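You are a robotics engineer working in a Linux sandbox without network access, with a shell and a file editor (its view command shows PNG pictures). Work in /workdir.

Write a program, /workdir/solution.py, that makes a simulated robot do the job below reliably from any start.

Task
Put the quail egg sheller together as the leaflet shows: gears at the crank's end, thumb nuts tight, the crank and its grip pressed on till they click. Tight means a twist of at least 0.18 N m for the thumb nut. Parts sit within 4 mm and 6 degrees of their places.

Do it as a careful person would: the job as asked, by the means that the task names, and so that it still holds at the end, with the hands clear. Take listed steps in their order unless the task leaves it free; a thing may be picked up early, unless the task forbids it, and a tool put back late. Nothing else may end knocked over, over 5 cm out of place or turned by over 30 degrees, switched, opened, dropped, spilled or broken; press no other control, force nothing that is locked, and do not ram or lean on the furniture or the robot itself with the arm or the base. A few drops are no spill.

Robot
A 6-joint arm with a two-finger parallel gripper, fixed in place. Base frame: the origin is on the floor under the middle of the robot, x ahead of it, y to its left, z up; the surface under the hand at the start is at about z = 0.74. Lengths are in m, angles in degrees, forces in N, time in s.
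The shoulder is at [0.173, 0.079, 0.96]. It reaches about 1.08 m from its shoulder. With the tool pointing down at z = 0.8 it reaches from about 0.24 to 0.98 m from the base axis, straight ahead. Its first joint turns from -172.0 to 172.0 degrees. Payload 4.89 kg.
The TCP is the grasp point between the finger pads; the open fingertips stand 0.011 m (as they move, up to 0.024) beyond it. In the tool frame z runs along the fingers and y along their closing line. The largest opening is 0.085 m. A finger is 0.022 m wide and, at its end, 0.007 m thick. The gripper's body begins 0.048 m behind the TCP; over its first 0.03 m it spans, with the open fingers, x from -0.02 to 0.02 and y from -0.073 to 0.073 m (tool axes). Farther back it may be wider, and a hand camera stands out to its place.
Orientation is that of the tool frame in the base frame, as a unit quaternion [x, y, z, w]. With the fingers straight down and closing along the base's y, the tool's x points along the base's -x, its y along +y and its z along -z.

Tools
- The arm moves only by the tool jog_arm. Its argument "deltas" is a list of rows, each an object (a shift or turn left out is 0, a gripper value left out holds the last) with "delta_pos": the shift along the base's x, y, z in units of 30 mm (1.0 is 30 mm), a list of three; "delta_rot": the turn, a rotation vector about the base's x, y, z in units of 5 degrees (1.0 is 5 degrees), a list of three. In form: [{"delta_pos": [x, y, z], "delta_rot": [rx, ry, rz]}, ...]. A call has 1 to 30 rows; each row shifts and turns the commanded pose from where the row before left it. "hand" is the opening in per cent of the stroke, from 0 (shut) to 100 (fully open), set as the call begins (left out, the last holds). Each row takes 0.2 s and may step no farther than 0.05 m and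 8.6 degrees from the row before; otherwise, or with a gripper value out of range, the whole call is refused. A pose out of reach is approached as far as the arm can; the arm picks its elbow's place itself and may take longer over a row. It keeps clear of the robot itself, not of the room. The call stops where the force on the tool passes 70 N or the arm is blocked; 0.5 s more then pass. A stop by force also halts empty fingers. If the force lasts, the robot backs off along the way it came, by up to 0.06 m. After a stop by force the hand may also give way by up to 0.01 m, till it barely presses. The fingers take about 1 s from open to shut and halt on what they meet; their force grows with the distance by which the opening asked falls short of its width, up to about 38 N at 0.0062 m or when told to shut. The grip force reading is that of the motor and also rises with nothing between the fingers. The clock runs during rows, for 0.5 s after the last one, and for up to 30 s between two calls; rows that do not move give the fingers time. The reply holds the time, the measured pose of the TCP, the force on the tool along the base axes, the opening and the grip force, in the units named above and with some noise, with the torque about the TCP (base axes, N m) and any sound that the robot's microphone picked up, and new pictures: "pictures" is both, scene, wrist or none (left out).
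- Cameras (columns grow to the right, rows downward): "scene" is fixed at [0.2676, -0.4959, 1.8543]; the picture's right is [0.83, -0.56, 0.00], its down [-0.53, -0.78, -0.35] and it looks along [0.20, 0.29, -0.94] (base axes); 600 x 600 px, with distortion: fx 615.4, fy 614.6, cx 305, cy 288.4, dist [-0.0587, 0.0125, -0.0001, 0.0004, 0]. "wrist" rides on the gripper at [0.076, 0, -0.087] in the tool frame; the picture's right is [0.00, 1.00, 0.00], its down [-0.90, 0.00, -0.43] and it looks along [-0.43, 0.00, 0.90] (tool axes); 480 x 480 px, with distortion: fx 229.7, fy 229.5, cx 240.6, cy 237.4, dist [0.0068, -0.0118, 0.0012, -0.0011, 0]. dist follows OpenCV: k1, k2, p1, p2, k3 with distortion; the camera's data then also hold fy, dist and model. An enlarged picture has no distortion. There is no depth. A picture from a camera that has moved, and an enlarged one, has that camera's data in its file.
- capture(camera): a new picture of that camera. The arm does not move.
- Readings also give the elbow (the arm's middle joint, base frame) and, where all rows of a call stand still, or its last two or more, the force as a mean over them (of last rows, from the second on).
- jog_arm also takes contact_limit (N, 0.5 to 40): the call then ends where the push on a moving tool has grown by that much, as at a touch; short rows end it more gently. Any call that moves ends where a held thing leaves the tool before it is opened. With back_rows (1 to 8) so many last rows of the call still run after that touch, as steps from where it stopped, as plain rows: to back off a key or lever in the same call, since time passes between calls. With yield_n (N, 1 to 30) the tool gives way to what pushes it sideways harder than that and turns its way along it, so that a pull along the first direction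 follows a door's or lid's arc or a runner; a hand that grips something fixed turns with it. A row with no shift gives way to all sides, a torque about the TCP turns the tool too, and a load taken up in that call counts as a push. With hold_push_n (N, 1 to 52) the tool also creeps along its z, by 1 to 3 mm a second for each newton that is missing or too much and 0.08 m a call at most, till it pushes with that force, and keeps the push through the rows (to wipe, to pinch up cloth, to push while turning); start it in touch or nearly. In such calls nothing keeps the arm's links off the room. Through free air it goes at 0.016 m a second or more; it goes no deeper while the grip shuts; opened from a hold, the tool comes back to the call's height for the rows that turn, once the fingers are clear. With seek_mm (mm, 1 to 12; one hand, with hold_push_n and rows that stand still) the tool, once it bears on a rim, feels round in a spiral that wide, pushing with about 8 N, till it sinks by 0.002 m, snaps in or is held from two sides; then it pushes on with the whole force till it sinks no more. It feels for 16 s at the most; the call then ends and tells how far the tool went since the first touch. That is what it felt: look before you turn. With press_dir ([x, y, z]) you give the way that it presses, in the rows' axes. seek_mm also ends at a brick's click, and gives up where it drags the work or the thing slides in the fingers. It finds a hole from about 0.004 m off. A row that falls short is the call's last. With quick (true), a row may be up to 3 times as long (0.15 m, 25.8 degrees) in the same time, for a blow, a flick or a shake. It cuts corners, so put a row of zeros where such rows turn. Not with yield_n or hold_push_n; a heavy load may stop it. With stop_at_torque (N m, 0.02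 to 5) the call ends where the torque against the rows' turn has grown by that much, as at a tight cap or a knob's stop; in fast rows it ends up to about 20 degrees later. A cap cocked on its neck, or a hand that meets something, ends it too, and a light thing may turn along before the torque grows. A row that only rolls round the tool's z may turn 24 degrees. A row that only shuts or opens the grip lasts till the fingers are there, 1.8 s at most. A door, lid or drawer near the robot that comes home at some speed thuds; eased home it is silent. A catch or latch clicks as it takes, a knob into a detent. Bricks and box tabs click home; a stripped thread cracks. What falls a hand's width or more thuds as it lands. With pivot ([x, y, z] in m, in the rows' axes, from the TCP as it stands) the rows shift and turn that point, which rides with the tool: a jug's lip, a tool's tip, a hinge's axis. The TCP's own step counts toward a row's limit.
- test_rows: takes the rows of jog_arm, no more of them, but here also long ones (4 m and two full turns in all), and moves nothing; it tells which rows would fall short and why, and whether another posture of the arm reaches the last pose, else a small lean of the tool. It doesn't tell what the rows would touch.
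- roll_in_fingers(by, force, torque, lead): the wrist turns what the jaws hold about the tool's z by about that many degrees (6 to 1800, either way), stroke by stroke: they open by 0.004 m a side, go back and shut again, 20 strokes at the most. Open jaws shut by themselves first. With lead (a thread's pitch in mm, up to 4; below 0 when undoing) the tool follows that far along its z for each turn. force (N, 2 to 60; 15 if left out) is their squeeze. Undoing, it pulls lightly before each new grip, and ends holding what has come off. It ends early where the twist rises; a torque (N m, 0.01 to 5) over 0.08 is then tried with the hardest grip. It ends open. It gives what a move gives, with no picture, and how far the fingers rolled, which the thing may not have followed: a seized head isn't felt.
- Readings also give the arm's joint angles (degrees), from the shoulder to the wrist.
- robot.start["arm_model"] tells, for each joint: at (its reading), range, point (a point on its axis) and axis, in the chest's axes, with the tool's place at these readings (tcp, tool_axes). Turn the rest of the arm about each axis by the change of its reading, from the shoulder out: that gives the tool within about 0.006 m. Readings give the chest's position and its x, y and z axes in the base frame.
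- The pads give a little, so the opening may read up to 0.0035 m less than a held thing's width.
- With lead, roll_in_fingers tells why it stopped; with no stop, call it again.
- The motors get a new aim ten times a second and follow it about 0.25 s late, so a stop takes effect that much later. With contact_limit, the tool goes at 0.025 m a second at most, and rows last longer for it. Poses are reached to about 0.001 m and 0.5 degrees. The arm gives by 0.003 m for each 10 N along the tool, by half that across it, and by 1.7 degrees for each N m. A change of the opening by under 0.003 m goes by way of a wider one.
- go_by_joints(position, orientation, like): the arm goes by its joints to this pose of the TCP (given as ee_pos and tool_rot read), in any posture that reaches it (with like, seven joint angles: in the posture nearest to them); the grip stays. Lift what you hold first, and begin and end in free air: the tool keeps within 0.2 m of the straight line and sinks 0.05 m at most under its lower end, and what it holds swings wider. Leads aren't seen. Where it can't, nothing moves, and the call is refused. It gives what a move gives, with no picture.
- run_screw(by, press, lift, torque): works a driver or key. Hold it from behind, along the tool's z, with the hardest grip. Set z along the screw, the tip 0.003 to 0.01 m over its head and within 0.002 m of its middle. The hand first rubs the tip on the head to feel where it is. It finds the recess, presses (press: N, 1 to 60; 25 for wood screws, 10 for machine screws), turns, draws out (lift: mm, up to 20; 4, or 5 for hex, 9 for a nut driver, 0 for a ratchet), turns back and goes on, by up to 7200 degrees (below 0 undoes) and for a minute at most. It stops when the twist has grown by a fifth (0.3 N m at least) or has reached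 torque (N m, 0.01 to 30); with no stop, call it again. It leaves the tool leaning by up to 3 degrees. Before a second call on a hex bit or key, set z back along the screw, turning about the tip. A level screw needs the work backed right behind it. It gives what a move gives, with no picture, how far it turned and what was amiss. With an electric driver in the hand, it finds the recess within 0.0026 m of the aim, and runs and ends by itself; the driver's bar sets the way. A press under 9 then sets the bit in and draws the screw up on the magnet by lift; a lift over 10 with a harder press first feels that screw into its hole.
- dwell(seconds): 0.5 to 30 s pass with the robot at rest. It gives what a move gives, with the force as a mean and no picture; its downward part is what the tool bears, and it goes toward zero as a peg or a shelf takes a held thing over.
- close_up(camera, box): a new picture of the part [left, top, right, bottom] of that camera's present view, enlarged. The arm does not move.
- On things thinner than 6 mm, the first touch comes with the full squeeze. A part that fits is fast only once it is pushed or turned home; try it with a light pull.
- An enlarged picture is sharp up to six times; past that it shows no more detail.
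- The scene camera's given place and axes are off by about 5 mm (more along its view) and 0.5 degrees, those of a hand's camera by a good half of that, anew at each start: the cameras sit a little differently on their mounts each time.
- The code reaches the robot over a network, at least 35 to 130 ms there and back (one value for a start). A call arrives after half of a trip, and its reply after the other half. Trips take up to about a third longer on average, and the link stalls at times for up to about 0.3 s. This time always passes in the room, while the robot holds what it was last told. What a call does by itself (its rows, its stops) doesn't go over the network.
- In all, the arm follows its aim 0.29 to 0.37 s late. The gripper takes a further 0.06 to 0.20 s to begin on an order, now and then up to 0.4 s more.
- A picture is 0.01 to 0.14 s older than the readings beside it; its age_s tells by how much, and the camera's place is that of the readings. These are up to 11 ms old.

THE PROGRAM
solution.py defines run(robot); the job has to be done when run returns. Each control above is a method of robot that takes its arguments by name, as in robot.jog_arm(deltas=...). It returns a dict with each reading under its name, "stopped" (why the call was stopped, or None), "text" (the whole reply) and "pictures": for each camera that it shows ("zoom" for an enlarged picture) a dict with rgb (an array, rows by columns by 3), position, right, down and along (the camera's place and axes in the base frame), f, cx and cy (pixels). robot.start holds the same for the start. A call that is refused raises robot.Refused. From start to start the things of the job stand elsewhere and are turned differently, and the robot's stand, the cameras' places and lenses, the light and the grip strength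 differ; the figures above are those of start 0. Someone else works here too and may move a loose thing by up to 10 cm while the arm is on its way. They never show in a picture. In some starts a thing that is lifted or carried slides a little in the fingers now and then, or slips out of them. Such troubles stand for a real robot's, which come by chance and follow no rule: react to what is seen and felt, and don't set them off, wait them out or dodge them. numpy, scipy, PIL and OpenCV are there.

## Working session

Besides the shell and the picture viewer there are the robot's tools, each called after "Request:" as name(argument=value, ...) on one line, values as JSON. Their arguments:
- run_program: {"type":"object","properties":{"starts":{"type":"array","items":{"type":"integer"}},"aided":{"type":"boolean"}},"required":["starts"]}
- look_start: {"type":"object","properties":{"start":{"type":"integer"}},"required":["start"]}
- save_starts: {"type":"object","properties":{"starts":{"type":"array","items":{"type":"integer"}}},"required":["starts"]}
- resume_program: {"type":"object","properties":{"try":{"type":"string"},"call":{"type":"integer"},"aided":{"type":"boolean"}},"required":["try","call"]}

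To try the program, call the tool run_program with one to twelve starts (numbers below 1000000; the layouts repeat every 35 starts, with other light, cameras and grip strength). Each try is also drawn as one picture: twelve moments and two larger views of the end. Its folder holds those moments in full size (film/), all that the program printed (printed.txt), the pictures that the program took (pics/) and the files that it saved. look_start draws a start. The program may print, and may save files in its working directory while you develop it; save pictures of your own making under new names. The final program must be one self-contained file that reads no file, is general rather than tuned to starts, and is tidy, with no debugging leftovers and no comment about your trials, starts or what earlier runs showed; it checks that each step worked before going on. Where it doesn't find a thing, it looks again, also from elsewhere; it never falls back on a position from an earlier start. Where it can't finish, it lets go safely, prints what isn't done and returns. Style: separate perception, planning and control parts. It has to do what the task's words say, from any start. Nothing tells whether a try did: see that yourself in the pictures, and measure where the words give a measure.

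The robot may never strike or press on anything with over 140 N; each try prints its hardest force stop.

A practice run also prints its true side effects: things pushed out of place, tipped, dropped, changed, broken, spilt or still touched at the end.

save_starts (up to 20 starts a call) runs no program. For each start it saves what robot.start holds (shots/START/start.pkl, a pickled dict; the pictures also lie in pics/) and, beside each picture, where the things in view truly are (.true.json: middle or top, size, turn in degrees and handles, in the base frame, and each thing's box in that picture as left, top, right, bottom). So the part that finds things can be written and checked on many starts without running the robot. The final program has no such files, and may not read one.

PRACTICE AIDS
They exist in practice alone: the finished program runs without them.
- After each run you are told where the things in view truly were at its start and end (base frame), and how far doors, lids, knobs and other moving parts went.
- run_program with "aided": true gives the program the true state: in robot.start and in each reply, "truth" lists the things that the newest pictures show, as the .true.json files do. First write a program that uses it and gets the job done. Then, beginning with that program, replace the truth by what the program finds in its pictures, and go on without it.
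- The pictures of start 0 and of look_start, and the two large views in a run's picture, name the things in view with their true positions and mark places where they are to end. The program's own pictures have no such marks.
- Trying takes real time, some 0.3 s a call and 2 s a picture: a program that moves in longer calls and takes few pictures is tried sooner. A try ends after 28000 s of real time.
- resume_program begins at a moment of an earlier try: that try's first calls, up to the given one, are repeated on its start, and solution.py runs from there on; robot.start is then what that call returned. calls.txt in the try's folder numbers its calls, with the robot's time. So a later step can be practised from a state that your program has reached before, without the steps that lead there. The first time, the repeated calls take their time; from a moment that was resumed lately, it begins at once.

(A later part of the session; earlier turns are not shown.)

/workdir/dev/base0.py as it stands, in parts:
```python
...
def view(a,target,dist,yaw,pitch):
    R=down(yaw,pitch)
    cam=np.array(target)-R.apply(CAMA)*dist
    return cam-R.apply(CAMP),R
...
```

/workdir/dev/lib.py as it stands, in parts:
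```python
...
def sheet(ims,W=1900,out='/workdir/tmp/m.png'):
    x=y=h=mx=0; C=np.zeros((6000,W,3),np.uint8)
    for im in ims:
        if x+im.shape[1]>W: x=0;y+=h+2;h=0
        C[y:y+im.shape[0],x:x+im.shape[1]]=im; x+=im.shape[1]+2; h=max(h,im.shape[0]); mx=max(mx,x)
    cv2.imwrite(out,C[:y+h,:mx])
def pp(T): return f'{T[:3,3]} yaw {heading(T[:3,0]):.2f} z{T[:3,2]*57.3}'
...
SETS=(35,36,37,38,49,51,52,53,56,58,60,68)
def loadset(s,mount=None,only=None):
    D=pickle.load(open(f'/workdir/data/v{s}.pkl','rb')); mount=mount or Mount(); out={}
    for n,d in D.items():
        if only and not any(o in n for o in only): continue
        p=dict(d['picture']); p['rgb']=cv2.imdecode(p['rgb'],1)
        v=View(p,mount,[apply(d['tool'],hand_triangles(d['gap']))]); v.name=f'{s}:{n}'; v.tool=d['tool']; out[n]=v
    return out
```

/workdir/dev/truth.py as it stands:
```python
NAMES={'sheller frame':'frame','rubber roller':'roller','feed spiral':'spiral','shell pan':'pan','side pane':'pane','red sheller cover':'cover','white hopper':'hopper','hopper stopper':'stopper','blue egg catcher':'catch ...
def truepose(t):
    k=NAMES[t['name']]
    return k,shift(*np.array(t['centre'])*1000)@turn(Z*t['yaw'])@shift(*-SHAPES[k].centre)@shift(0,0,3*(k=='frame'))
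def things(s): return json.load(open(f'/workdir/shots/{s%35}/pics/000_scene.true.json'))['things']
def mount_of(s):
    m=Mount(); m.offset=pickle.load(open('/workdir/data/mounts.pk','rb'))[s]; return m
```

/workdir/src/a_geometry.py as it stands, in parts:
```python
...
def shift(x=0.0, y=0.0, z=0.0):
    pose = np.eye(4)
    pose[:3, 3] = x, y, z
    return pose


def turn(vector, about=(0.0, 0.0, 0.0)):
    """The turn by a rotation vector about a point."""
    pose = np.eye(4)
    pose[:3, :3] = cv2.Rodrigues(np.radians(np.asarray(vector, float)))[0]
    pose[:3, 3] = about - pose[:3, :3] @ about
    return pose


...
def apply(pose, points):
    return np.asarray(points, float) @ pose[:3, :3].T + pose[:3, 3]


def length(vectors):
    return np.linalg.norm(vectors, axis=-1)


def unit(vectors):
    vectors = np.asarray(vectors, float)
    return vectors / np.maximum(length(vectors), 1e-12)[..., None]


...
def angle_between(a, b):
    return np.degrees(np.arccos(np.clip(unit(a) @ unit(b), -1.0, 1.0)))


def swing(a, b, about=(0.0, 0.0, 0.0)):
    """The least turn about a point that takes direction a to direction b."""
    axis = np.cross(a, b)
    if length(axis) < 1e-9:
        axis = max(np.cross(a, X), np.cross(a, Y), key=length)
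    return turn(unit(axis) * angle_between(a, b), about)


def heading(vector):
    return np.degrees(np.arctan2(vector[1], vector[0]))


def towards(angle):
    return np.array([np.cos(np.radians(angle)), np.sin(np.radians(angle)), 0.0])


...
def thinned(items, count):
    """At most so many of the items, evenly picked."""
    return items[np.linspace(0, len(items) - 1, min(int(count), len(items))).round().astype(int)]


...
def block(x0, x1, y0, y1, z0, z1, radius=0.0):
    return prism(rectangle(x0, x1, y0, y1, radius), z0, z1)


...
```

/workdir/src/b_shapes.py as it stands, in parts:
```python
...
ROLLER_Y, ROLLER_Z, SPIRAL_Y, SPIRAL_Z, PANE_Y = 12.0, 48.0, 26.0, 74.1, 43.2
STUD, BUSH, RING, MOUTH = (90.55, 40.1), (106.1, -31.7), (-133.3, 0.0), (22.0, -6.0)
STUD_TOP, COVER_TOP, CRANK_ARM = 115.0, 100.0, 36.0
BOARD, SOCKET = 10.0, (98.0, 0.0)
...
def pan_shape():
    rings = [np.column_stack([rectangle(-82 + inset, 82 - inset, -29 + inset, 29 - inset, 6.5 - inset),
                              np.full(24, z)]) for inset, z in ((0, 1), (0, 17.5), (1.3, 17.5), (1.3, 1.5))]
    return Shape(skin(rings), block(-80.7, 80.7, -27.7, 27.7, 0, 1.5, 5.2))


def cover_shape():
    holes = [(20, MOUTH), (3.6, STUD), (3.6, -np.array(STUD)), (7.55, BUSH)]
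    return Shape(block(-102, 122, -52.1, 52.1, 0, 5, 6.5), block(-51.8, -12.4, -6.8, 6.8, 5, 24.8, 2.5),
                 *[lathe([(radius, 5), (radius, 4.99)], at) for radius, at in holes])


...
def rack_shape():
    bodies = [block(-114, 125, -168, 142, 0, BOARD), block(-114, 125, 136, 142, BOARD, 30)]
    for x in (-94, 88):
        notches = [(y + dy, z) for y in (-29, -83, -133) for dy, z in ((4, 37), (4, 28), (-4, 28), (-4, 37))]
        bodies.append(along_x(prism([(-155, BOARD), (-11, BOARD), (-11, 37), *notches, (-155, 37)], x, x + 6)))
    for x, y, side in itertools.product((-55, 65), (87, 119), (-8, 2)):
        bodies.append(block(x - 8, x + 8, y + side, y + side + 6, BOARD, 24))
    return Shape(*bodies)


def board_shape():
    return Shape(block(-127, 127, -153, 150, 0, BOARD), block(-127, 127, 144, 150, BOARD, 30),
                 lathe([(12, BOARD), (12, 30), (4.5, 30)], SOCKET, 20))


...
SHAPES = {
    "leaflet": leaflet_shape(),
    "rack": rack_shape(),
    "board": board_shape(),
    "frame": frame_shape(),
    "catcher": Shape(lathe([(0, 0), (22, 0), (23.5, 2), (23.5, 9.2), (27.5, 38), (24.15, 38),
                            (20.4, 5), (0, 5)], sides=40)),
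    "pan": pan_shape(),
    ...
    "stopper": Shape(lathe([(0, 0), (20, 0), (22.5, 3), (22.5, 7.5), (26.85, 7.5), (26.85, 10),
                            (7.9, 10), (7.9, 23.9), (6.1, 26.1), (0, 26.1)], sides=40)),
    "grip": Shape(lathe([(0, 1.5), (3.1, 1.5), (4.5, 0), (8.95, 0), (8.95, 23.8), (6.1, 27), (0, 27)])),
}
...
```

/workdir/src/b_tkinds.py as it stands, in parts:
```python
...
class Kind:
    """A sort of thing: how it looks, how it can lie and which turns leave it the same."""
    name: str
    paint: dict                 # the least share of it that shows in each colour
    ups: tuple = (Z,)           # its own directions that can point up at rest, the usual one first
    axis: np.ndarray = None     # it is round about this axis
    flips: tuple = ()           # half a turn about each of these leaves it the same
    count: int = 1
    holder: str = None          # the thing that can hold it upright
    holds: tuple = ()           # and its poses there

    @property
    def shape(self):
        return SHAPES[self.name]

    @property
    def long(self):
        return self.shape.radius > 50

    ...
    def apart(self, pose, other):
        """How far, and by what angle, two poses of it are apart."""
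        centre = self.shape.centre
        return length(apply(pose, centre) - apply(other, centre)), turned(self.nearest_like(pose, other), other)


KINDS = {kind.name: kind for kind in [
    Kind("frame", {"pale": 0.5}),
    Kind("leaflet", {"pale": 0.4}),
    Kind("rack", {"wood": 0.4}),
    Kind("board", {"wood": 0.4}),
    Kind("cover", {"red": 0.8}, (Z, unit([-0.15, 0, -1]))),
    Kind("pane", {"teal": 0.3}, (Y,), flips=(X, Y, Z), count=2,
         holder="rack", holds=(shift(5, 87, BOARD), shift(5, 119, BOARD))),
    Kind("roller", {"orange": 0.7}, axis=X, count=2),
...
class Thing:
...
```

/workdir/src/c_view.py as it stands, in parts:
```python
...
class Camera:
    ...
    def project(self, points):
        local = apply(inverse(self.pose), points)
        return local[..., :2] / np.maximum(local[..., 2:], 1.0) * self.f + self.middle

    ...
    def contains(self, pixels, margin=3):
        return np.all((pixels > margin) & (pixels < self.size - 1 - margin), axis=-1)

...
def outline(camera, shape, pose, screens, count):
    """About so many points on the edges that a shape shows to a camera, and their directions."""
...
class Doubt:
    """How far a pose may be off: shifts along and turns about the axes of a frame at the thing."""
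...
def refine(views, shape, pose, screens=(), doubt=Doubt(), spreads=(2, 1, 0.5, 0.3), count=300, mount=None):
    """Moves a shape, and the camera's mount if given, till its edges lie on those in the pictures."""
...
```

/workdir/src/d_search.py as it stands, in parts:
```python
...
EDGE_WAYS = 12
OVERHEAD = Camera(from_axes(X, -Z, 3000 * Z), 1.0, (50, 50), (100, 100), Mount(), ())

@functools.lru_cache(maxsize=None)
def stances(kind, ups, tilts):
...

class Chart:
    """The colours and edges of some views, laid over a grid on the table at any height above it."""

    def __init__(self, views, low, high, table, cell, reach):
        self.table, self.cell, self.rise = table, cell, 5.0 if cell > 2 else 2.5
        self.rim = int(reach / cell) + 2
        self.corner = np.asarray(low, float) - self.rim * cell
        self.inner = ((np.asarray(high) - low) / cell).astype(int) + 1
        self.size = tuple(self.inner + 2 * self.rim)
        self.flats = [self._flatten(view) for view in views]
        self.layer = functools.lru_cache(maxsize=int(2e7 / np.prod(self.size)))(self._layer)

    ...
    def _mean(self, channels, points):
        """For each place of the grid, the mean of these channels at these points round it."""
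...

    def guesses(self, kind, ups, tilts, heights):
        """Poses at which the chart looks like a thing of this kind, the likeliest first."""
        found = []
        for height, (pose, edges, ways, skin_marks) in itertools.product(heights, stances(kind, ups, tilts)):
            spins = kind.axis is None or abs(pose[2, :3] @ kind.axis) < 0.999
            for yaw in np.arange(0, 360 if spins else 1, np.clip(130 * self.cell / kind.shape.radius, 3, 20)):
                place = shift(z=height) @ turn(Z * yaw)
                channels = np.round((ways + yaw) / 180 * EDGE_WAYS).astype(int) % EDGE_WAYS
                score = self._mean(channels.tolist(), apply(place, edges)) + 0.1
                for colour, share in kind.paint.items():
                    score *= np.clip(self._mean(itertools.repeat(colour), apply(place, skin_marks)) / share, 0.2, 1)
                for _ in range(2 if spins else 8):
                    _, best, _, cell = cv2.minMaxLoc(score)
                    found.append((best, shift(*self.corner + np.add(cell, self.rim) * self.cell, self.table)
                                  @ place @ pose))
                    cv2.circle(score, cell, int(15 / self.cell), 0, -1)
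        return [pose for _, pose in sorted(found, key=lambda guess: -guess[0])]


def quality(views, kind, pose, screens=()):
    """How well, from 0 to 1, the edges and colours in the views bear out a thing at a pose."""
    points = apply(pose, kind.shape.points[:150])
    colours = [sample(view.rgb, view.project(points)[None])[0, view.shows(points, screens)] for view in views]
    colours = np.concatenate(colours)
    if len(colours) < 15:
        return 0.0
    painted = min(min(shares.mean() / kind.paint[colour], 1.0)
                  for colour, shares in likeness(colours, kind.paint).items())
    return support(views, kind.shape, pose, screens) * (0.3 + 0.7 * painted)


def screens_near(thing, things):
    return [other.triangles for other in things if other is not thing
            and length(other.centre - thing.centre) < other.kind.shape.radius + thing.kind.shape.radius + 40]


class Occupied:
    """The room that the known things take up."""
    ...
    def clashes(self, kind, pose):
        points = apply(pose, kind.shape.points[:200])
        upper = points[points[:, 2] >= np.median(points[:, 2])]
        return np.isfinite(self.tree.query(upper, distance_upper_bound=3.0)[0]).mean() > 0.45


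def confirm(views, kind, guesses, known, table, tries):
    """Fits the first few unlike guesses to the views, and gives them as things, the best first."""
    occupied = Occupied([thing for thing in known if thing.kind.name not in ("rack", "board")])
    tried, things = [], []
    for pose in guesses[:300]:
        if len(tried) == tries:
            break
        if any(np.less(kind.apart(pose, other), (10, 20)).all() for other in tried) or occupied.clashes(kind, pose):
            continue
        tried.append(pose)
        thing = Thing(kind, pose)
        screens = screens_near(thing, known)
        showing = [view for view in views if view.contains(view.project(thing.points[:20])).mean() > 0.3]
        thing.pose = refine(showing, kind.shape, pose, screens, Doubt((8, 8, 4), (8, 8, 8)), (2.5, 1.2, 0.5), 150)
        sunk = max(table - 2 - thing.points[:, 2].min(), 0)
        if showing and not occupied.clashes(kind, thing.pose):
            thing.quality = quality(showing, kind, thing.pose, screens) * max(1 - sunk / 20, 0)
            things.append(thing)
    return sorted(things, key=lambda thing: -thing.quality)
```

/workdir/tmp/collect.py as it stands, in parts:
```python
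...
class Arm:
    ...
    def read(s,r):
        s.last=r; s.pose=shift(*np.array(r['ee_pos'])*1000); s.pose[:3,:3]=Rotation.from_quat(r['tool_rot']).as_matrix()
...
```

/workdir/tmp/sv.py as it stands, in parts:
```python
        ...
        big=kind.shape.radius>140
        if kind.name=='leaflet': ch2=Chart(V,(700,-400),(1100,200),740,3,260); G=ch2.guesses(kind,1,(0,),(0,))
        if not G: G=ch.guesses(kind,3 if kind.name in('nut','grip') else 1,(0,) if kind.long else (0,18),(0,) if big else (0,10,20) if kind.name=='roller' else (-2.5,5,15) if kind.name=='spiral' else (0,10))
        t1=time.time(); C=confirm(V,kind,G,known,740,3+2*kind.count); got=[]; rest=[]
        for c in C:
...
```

View /workdir/tmp/m.png

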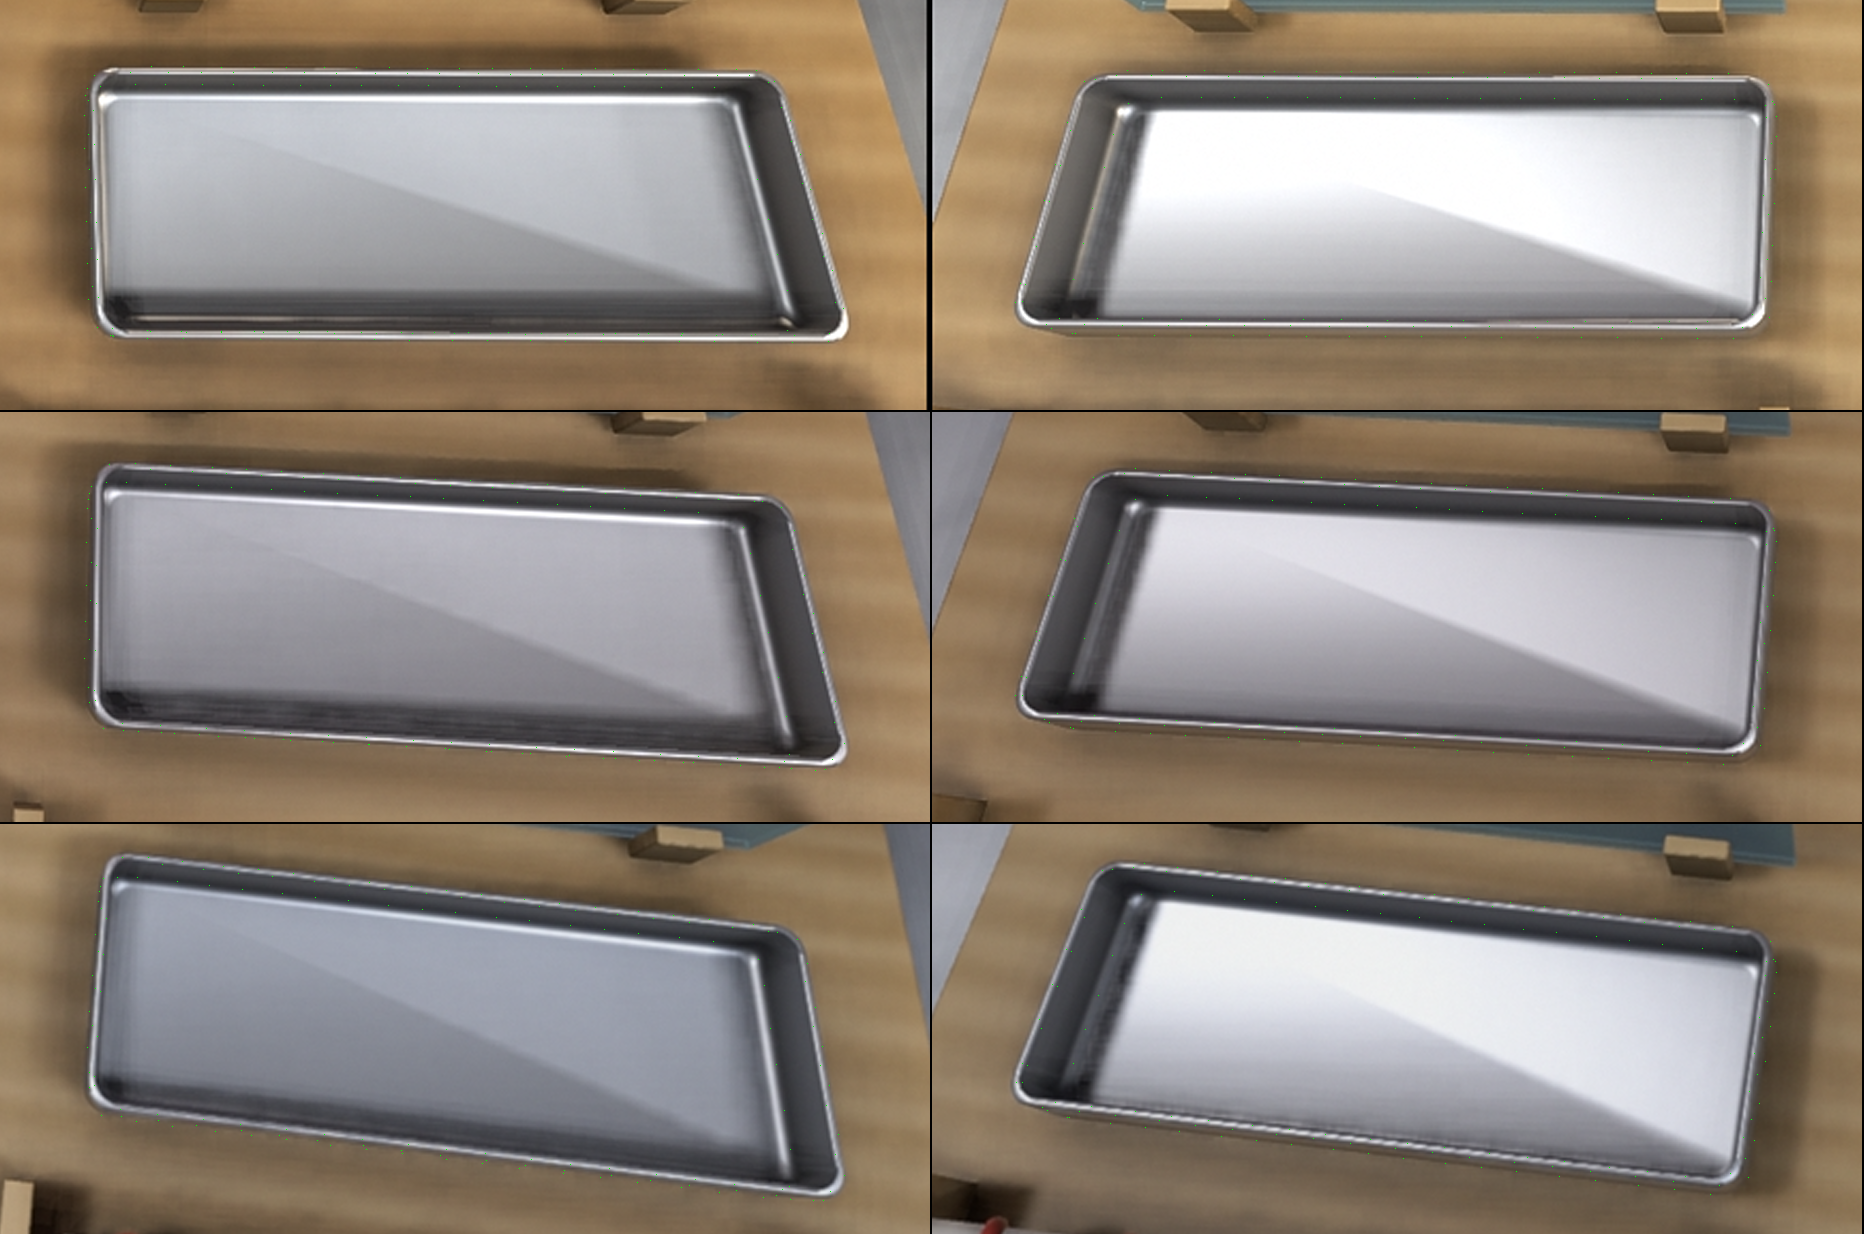

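```bash
cd /workdir && cat > tmp/t.py <<'E'
import os; os.environ['OPENBLAS_NUM_THREADS']='1'
exec(open('dev/lib.py').read()); exec(open('dev/truth.py').read())
for s in SETS[:8]:
    out=[]
    for lens in (1,1.003):
        m=mount_of(s); A=loadset(s,m)
        for v in A.values(): v.f*=lens
        V=[v for n,v in A.items() if 'frame' in n]; S=[v for n,v in A.items() if 'sv' in n]; T0=truepose(things(s)[0])[1]
        T=refine(V,SHAPES['frame'],T0,spreads=(2,1,.5,.3,.3),mount=m,count=500); T2=refine(S,SHAPES['frame'],T,spreads=(1,.5,.3),count=500)
        line=f'z {T[2,3]-740:.2f} far-near {(T2-T)[:3,3]}'
        for k in ('stopper','catcher','cover'):
            t=[t for t in things(s) if NAMES[t['name']]==k][0]
            if t['tilt']==0:
                P=truepose(t)[1]; P[2,3]=round(P[2,3],-1); W=[v for n,v in A.items() if k in n]
                line+=f' {k[:3]} {(refine(W,SHAPES[k],P)-P)[2,3]:.2f}'
                if lens==1: line+=f'/{(refine(W[:1],SHAPES[k],P)-P)[2,3]:.1f}/{(refine(S,SHAPES[k],P)-P)[2,3]:.1f}'
        out.append(line)
    print(s,' | '.join(out))
print([(v.f,v.middle) for v in list(A.values())[-4:]])
E
python tmp/t.py
```

```text
35 z 0.49 far-near [ 0.25  0.17 -0.52] sto 1.13/0.8/0.6 cat 1.51/0.6/0.2 cov 0.76/0.3/0.5 | z 0.45 far-near [ 0.39  0.17 -1.08] sto 1.08 cat 1.52 cov 0.77
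36 z -0.10 far-near [-0.24  0.17  0.03] sto 0.86/0.2/1.6 cat 0.62/0.4/0.5 cov 0.50/0.2/0.4 | z -0.08 far-near [ 0.01  0.19 -0.62] sto 0.93 cat 0.78 cov 0.52
37 z -0.30 far-near [-0.25 -0.38 -0.13] sto 0.48/0.3/-0.4 cat 0.20/0.3/-0.2 cov -0.06/0.2/0.0 | z -0.28 far-near [-0.14 -0.38 -0.68] sto 0.56 cat 0.26 cov -0.03
38 z 0.17 far-near [-0.46  0.19 -0.79] sto 0.18/0.4/-0.5 cat 0.92/0.6/-0.2 cov 0.49/0.4/0.4 | z 0.10 far-near [-0.39  0.25 -1.44] sto 0.18 cat 0.96 cov 0.49
49 z -0.05 far-near [-0.74 -0.83 -0.21] sto 1.32/0.8/0.9 cat 0.51/0.7/0.4 cov 0.47/0.3/0.1 | z -0.03 far-near [-0.55 -0.69 -0.96] sto 1.39 cat 0.65 cov 0.50
51 z 0.23 far-near [-0.2   0.51  0.38] sto 1.05/0.6/0.2 cat 1.07/0.3/0.3 cov 0.99/0.3/-0.1 | z 0.26 far-near [ 0.    0.57 -0.43] sto 1.05 cat 1.17 cov 0.99
52 z -0.06 far-near [-0.03  0.67  0.43] cat 0.65/0.3/-1.8 cov 0.67/0.0/0.3 | z -0.03 far-near [ 0.18  0.72 -0.21] cat 0.59 cov 0.72
53 z 0.33 far-near [ 0.07 -0.44  0.53] sto 1.14/1.2/0.3 cov 0.74/1.1/1.1 | z 0.36 far-near [ 0.22 -0.41 -0.02] sto 1.22 cov 0.80
[(561.8806, array([495.8, 443.3])), (611.2281999999999, array([ -7.9, 347.8])), (1021.5554999999999, array([625.8, 622.8])), (1087.1517, array([-139.1,  482.3]))]
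```

```bash
cd /workdir && python - <<'E'
s=open('src/b_shapes.py').read()
s=s.replace("(90.55, 40.1), (106.1, -31.7)","(90.5, 40.0), (106.0, -31.8)")
s=s.replace("((0, 1), (0, 17.5), (1.3, 17.5), (1.3, 1.5))","((0, 1), (0, 17.6), (1.8, 17.6), (1.8, 2))").replace("block(-80.7, 80.7, -27.7, 27.7, 0, 1.5, 5.2)","block(-80.2, 80.2, -27.2, 27.2, 0, 2, 4.7)")
s=s.replace("block(-51.8, -12.4, -6.8, 6.8, 5, 24.8, 2.5)","block(-51.5, -12.5, -7.7, 7.7, 5, 24.3, 2.5)").replace("-52.1, 52.1","-52, 52")
s=s.replace("(7.9, 10), (7.9, 23.9), (6.1, 26.1), (0, 26.1)","(7.85, 10), (7.85, 24.5), (5.6, 26.3), (0, 26.3)")
s=s.replace("(8.95, 23.8), (6.1, 27)","(8.95, 24), (5.6, 27)")
s=s.replace("(23.5, 2), (23.5, 9.2), (27.5, 38), (24.15, 38),\n                            (20.4, 5), (0, 5)","(23.4, 2), (23.4, 8.2), (27.5, 38.2), (24.1, 38.2),\n                            (20.6, 4), (0, 4)")
s=s.replace("block(-114, 125, -168, 142, 0, BOARD), block(-114, 125, 136, 142, BOARD, 30)","block(-115, 124, -168, 142, 0, BOARD), block(-115, 124, 136, 142, BOARD, 31)").replace("for x in (-94, 88)","for x in (-93, 87)").replace("(-55, 65), (87","(-56, 64), (87").replace("144, 150, BOARD, 30","144, 150, BOARD, 31")
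open('src/b_shapes.py','w').write(s)
s=open('src/b_tkinds.py').read()
s=s.replace("shift(5, 87, BOARD), shift(5, 119, BOARD)","shift(4, 87, BOARD), shift(4, 119, BOARD)")
open('src/b_tkinds.py','w').write(s)
E
cat > tmp/t.py <<'E'
exec(open('dev/lib.py').read()); exec(open('dev/truth.py').read())
s=36
V=list(loadset(s,mount_of(s),only=['sv']).values()); th=things(s)
ch=Chart(V,(280,-820),(920,420),740,3,30)
for k in ('nut','grip'):
    print([t['centre'] for t in th if NAMES[t['name']]==k])
    G=ch.guesses(KINDS[k],3,(0,18),(0,10)); seen=[]
    for i,g in enumerate(G):
        if all(length(g[:2,3]-q)>25 for q in seen) and len(seen)<8: seen.append(g[:2,3]); print(i,pp(g))
ims=[]
for c,l in (('dark',3),('red',3),('pale',3),('wood',2),(0,3),(6,3),('teal',10)):
    ims.append(cv2.cvtColor(np.clip(ch.layer(c,l)*2.5,0,255).astype(np.uint8),cv2.COLOR_GRAY2BGR))
sheet(ims)
E
python tmp/t.py
```

```text
[[0.5, -0.354, 0.758], [0.417, -0.387, 0.748]]
0 [ 497.31 -357.01  752.4 ] yaw 140.00 z[11.38 13.56 54.5 ]
38 [ 415.73 -389.31  760.41] yaw 120.00 z[ 15.33   8.85 -54.5 ]
61 [ 528.5  -451.    753.73] yaw 0.00 z[-57.3   0.    0. ]
85 [382.92 113.   758.31] yaw -0.00 z[ 54.5   -0.   -17.71]
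97 [ 505.92 -436.    768.31] yaw -0.00 z[ 54.5   -0.   -17.71]
142 [408.5  119.   763.73] yaw 0.00 z[-57.3   0.    0. ]
166 [842.4  108.04 761.48] yaw -80.00 z[-9.46 53.67 17.71]
179 [354.81 152.8  758.31] yaw 40.00 z[ 41.75  35.03 -17.71]
[[0.413, -0.53, 0.753]]
0 [ 492.23 -606.36  755.95] yaw -100.00 z[ -9.46 -53.67 -17.71]
3 [ 487.77 -631.64  755.95] yaw 80.00 z[  9.46  53.67 -17.71]
18 [ 820.84 -271.    765.95] yaw 180.00 z[-54.5   -0.   -17.71]
21 [ 657.23 -535.64  755.95] yaw 100.00 z[ -9.46  53.67 -17.71]
40 [ 710.5  -325.    748.97] yaw 180.00 z[57.3 -0.   0. ]
44 [ 415. -529.  740.] yaw 0.00 z[ 0.   0.  57.3]
49 [ 652.66 -509.71  748.97] yaw 100.00 z[  9.95 -56.43   0.  ]
76 [ 661.06 -428.39  755.95] yaw 160.00 z[-51.21  18.64 -17.71]
```

View /workdir/tmp/m.png

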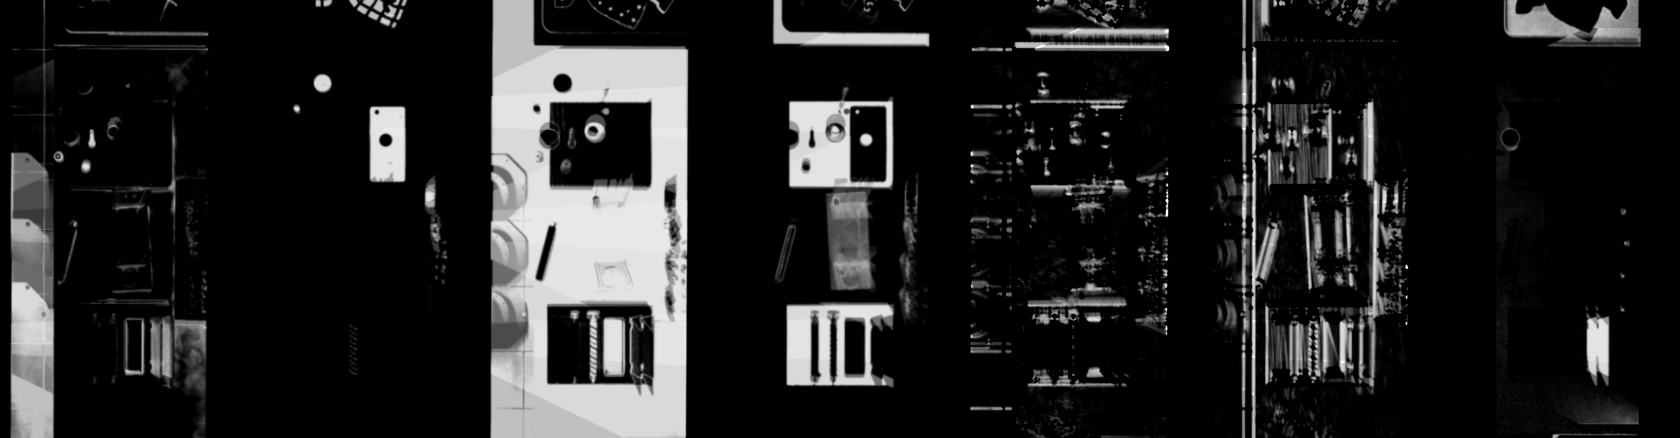

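```bash
cd /workdir && python - <<'E'
s=open('src/d_search.py').read()
a=s.index('@functools.lru_cache(maxsize=None)'); b=s.index('class Chart')
s=s[:a]+'''class Stance:
    """A way for a thing to lie on level 0, with marks on its edges, on its skin and round it."""

    def __init__(self, shape, pose):
        self.pose = shift(*-apply(pose, shape.centre)[:2], -apply(pose, shape.corners)[:, 2].min()) @ pose
        points, tangents = outline(OVERHEAD, shape, self.pose, (), 300)
        marks = np.column_stack([apply(self.pose, points), tangents @ pose[:3, :3].T])
        marks = thinned(marks[np.abs(marks[:, 5]) < 0.9], 30 + shape.radius / 2)
        self.edges, self.ways = marks[:, :3], heading(marks[:, 3:].T)
        points = apply(self.pose, shape.points)
        self.skin = points[:30]
        beyond = points + unit(points * (1, 1, 0)) * 12
        clear = cKDTree(points[:, :2]).query(beyond[:, :2])[0] > 8
        self.round = beyond[clear][:16]


@functools.lru_cache(maxsize=None)
def stances(kind, ups, tilts):
    """The stances of a kind for so many of its up directions, each tilted by these angles."""
    found = {}
    for up, tilt, way in itertools.product(kind.ups[:ups], tilts, range(90, 450, 180 if kind.long else 90)):
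        pose = turn(towards(way) * tilt) @ swing(up, Z)
        key = tuple(pose[2, :3].round(2)) if kind.axis is None else round(angle_between(pose[2, :3], kind.axis) / 3)
        found.setdefault(key, pose)
    return [Stance(kind.shape, pose) for pose in found.values()]


'''+s[b:]
a=s.index('    def guesses('); b=s.index('def quality')
s=s[:a]+'''    def guesses(self, kind, ups, tilts, heights, known=()):
        """Poses at which the chart looks like a thing of this kind, the likeliest first."""
        free = np.ones(self.inner[::-1], np.float32)
        for thing in known:
            cells = np.round((thing.points[:, :2] - self.corner) / self.cell).astype(np.int32) - self.rim
            cv2.fillConvexPoly(free, cv2.convexHull(cells), 0.4)
        found = []
        for height, stance in itertools.product(heights, stances(kind, ups, tilts)):
            spins = kind.axis is None or abs(stance.pose[2, :3] @ kind.axis) < 0.999
            for yaw in np.arange(*kind.yaws, np.clip(130 * self.cell / kind.shape.radius, 2, 20)) if spins else [0]:
                place = shift(z=height) @ turn(Z * yaw)
                score = self._score(kind, stance, place, yaw) * free
                for _ in range(2 if spins else 6):
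                    _, best, _, cell = cv2.minMaxLoc(score)
                    spot = self.corner + np.add(cell, self.rim) * self.cell
                    found.append((best, shift(*spot, self.table) @ place @ stance.pose))
                    cv2.circle(score, cell, int(15 / self.cell), 0, -1)
        return [pose for _, pose in sorted(found, key=lambda guess: -guess[0])]

    def _score(self, kind, stance, place, yaw):
        channels = np.round((stance.ways + yaw) / 180 * EDGE_WAYS).astype(int) % EDGE_WAYS
        score = self._mean(channels.tolist(), apply(place, stance.edges)) + 0.1
        for colour, share in kind.paint.items():
            painted = self._mean(itertools.repeat(colour), apply(place, stance.skin))
            score *= np.clip(painted / share, 0.2, 1)
            if colour not in ("pale", "grey"):
                score *= 1 - 0.8 * self._mean(itertools.repeat(colour), apply(place, stance.round))
        return score


'''+s[b:]
a=s.index('def confirm(')
s=s[:a]+'''def unlike(kind, poses, distance, angle, count):
    """The first so many poses of which no two are both nearer and less turned than this."""
    kept = []
    for pose in poses:
        if len(kept) == count:
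            break
        if not any(np.less(kind.apart(pose, other), (distance, angle)).all() for other in kept):
            kept.append(pose)
    return kept


def shortlist(kind, guesses, places, sides, variants):
    """For each of the likeliest places, the best guesses that differ much, and some that differ little."""
    chosen, near = [], min(kind.shape.radius, 25)
    centres = np.array([apply(pose, kind.shape.centre)[:2] for pose in guesses])
    left = np.ones(len(guesses), bool)
    for _ in range(places):
        here = left & (length(centres - centres[left.argmax()]) < near)
        left &= ~here
        poses = [guesses[index] for index in np.flatnonzero(here)[:400]]
        chosen += unlike(kind, poses, np.inf, 65, sides) + unlike(kind, poses, 5, 10, variants + 1)[1:]
    return chosen


def confirm(views, kind, guesses, known, table):
    """Fits the guesses to the views, and gives those that clash with nothing as things, the best first."""
    occupied = Occupied([thing for thing in known if not thing.kind.bears])
    things = []
    for pose in guesses:
        thing = Thing(kind, pose)
        screens = screens_near(thing, known)
        showing = [view for view in views if view.contains(view.project(thing.points[:20])).mean() > 0.3]
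        thing.pose = refine(showing, kind.shape, pose, screens, Doubt((8, 8, 4), (8, 8, 8)), (2.5, 1.2, 0.5), 200)
        sunk = max(table - 2 - thing.points[:, 2].min(), 0)
        if showing and not occupied.clashes(kind, thing.pose):
            thing.quality = quality(showing, kind, thing.pose, screens) * max(1 - sunk / 20, 0)
            things.append(thing)
    return sorted(things, key=lambda thing: -thing.quality)
'''
s=s.replace("self.rim = int(reach / cell) + 2","self.rim = int((reach + 12) / cell) + 2")
open('src/d_search.py','w').write(s)
s=open('src/b_tkinds.py').read()
s=s.replace('''    count: int = 1
''','''    count: int = 1
    yaws: tuple = (0, 360)      # the range of its heading
    bears: bool = False         # other things lie on it
''').replace('Kind("leaflet", {"pale": 0.4})','Kind("leaflet", {"pale": 0.4}, yaws=(-130, -50))').replace('{"wood": 0.4})','{"wood": 0.4}, bears=True)')
open('src/b_tkinds.py','w').write(s)
s=open('tmp/sv.py').read()
s=s.replace("if not G: G=ch.guesses(kind,3 if kind.name in('nut','grip') else 1,(0,) if kind.long else (0,18),(0,) if big else (0,10,20) if kind.name=='roller' else (-2.5,5,15) if kind.name=='spiral' else (0,10))","if not G: G=shortlist(kind,ch.guesses(kind,3 if kind.name in('nut','grip') else 1,(0,) if kind.long else (0,18),(0,) if big else (0,10,20) if kind.name=='roller' else (-2.5,5,15) if kind.name=='spiral' else (0,10),[k for k in known if not k.kind.bears]),kind.count+2,2 if kind.long else 3,0)")
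s=s.replace("G=ch2.guesses(kind,1,(0,),(0,))","G=shortlist(kind,ch2.guesses(kind,1,(0,),(0,)),4,1,0); del ch2").replace(",740,3+2*kind.count)",",740)").replace("740,3,260","740,3,230")
open('tmp/sv.py','w').write(s)
E
(python tmp/sv.py 35 36 37 38 49 51 > tmp/a.txt 2>&1 &); python tmp/sv.py 52 53 56 58 60 68; sleep 3; cat tmp/a.txt
```

```text
52 chart 1.0 | frame 0.49 (0.18) | leaflet 0.22[660  79 739]-89 (0.19) | rack 0.60[597 166 741]-89 (0.45) | board 0.50[ 607 -474  740]-90 (0.38) | cover 0.61 (0.23) | pane 0.63 0.52 (0.00) | roller 0.53 0.51 (0.24) | spiral 0.22[!707] (0.16) | pan 0.66 (0.28) | catcher 0.43 (0.18) | stopper 0.63 (0.21) | hopper 0.65 (0.22) | shaft 0.53 (0.00) | crank 0.55 (0.28) | nut 0.74 0.60 (0.20) | grip 0.46 (0.31)  total 21s
53 chart 0.9 | frame 0.58[!4] (0.44) | leaflet 0.64[ 684 -172  741]-89 (0.44) | rack 0.58[500 100 739]-96 (0.36) | board 0.73[ 506 -525  743]-90 (0.57) | cover 0.75 (0.17) | pane 0.33[!6] 0.29[!4] (0.00) | roller 0.67 0.65 (0.16) | spiral 0.68 (0.43) | pan 0.46 (0.26) | catcher 0.32[!9] (0.13) | stopper 0.73 (0.00) | hopper 0.74 (0.20) | shaft 0.23[!14] (0.00) | crank 0.51 (0.27) | nut 0.82 0.74 (0.30) | grip 0.74 (0.08)  total 19s
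56 chart 1.0 | frame 0.49 (0.22) | leaflet 0.16[676 107 737]-90 (0.06) | rack 0.45[669 136 738]-91 (0.27) | board 0.46[ 645 -475  739]90 (0.44) | cover 0.62 (0.23) | pane 0.00[!25] 0.00[!9] (0.00) | roller 0.64 0.52 (0.47) | spiral 0.24[!567] (0.17) | pan 0.29[!282] (0.28) | catcher 0.44[!4] (0.14) | stopper 0.71 (0.14) | hopper 0.69 (0.27) | shaft 0.11[!212] (0.00) | crank 0.36 (0.20) | nut 0.73 0.56 (0.20) | grip 0.70 (0.19)  total 19s
58 chart 0.8 | frame 0.52 (0.40) | leaflet 0.59[ 703 -201  740]-88 (0.46) | rack 0.56[503 154 740]-96 (0.31) | board 0.58[ 505 -475  743]-90 (0.31) | cover 0.71 (0.13) | pane 0.75[!12] 0.65[!5] (0.00) | roller 0.65 0.63 (0.42) | spiral 0.16[!684] (0.13) | pan 0.71[!4] (0.51) | catcher 0.73 (0.26) | stopper 0.66 (0.17) | hopper 0.67 (0.18) | shaft 0.47[!8] (0.00) | crank 0.63 (0.40) | nut 0.76 0.65 (0.44) | grip 0.58 (0.03)  total 15s
60 chart 0.9 | frame 0.51 (0.38) | leaflet 0.19[635  65 742]-91 (0.18) | rack 0.59[651  88 739]-93 (0.17) | board 0.49[ 653 -525  738]-90 (0.42) | cover 0.63 (0.27) | pane 0.00 0.00 (0.00) | roller 0.65 0.58 (0.37) | spiral 0.51 (0.21) | pan 0.58[!629] (0.39) | catcher 0.65 (0.17) | stopper 0.62[!4] (0.19) | hopper 0.59 (0.26) | shaft 0.64[!5] (0.00) | crank 0.67 (0.35) | nut 0.79 0.57 (0.24) | grip 0.54 (0.29)  total 15s
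68 chart 0.8 | frame 0.55 (0.40) | leaflet 0.20[ 673 -151  733]-92 (0.18) | rack 0.46[564 167 740]-92 (0.34) | board 0.64[ 555 -476  744]-90 (0.48) | cover 0.70 (0.12) | pane 0.79 0.69 (0.00) | roller 0.74 0.57 (0.27) | spiral 0.33[!708] (0.21) | pan 0.68[!5] (0.35) | catcher 0.68 (0.19) | stopper 0.69 (0.00) | hopper 0.78 (0.18) | shaft 0.61 (0.00) | crank 0.62 (0.33) | nut 0.70 0.63 (0.30) | grip 0.63 (0.43)  total 16s
594 MB
35 chart 1.0 | frame 0.59 (0.35) | leaflet 0.22[624 133 743]-90 (0.14) | rack 0.64[556 154 740]-90 (0.42) | board 0.65[ 555 -474  744]-90 (0.49) | cover 0.76 (0.15) | pane 0.75 0.62 (0.00) | roller 0.52 0.47 (0.13) | spiral 0.67 (0.31) | pan 0.22[!734] (0.22) | catcher 0.55 (0.18) | stopper 0.71 (0.17) | hopper 0.85 (0.28) | shaft 0.66 (0.00) | crank 0.55 (0.34) | nut 0.80 0.59[!523] (0.37) | grip 0.67 (0.40)  total 21s
36 chart 1.0 | frame 0.53 (0.25) | leaflet 0.28[ 684 -149  739]-90 (0.25) | rack 0.46[611 184 739]-90 (0.32) | board 0.54[ 603 -425  744]-90 (0.41) | cover 0.51[!4] (0.14) | pane 0.72 0.62 (0.00) | roller 0.61 0.50 (0.33) | spiral 0.65 (0.39) | pan 0.70[!5] (0.34) | catcher 0.74 (0.20) | stopper 0.72 (0.22) | hopper 0.80 (0.18) | shaft 0.63 (0.00) | crank 0.65 (0.29) | nut 0.79 0.69 (0.33) | grip 0.61 (0.55)  total 18s
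37 chart 1.0 | frame 0.57 (0.36) | leaflet 0.64[ 685 -152  740]-89 (0.43) | rack 0.56[505 239 739]-93 (0.38) | board 0.61[ 504 -376  741]-90 (0.41) | cover 0.76 (0.20) | pane 0.75 0.67 (0.00) | roller 0.69 0.60 (0.21) | spiral 0.25[!587] (0.11) | pan 0.69[!7] (0.33) | catcher 0.78 (0.26) | stopper 0.78 (0.31) | hopper 0.85 (0.21) | shaft 0.58 (0.00) | crank 0.62 (0.33) | nut 0.84 0.58[!543] (0.58) | grip 0.69 (0.62)  total 17s
38 chart 0.7 | frame 0.58 (0.46) | leaflet 0.21[627 160 743]-91 (0.17) | rack 0.58[618 136 739]-91 (0.41) | board 0.53[ 604 -474  746]-90 (0.43) | cover 0.61 (0.13) | pane 0.00 0.00 (0.00) | roller 0.75 0.68 (0.59) | spiral 0.63 (0.39) | pan 0.38[!485] (0.30) | catcher 0.66 (0.18) | stopper 0.77 (0.18) | hopper 0.76 (0.29) | shaft 0.60 (0.00) | crank 0.49[!4] (0.38) | nut 0.79 0.77 (0.47) | grip 0.63 (0.32)  total 13s
49 chart 0.8 | frame 0.57 (0.43) | leaflet 0.22[652 -97 737]-90 (0.22) | rack 0.58[661 110 738]-91 (0.40) | board 0.62[ 649 -475  740]90 (0.54) | cover 0.69 (0.10) | pane 0.85 0.56 (0.00) | roller 0.68 0.67 (0.19) | spiral 0.47 (0.27) | pan 0.64[!641] (0.62) | catcher 0.73 (0.20) | stopper 0.78 (0.19) | hopper 0.82 (0.21) | shaft 0.16[!197] (0.00) | crank 0.71 (0.32) | nut 0.83 0.82 (0.33) | grip 0.63 (0.39)  total 14s
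51 chart 0.8 | frame 0.56 (0.43) | leaflet 0.23[637 122 739]-82 (0.22) | rack 0.60[647 156 741]-84 (0.28) | board 0.56[632 157 739]-84 (0.45) | cover 0.67 (0.36) | pane 0.00 0.00 (0.00) | roller 0.68 0.64 (0.47) | spiral 0.71 (0.18) | pan 0.62[!258] (0.57) | catcher 0.62[!7] (0.19) | stopper 0.72 (0.10) | hopper 0.82 (0.29) | shaft 0.23[!637] (0.00) | crank 0.74 (0.32) | nut 0.80 0.76 (0.31) | grip 0.75 (0.14)  total 15s
597 MB
```

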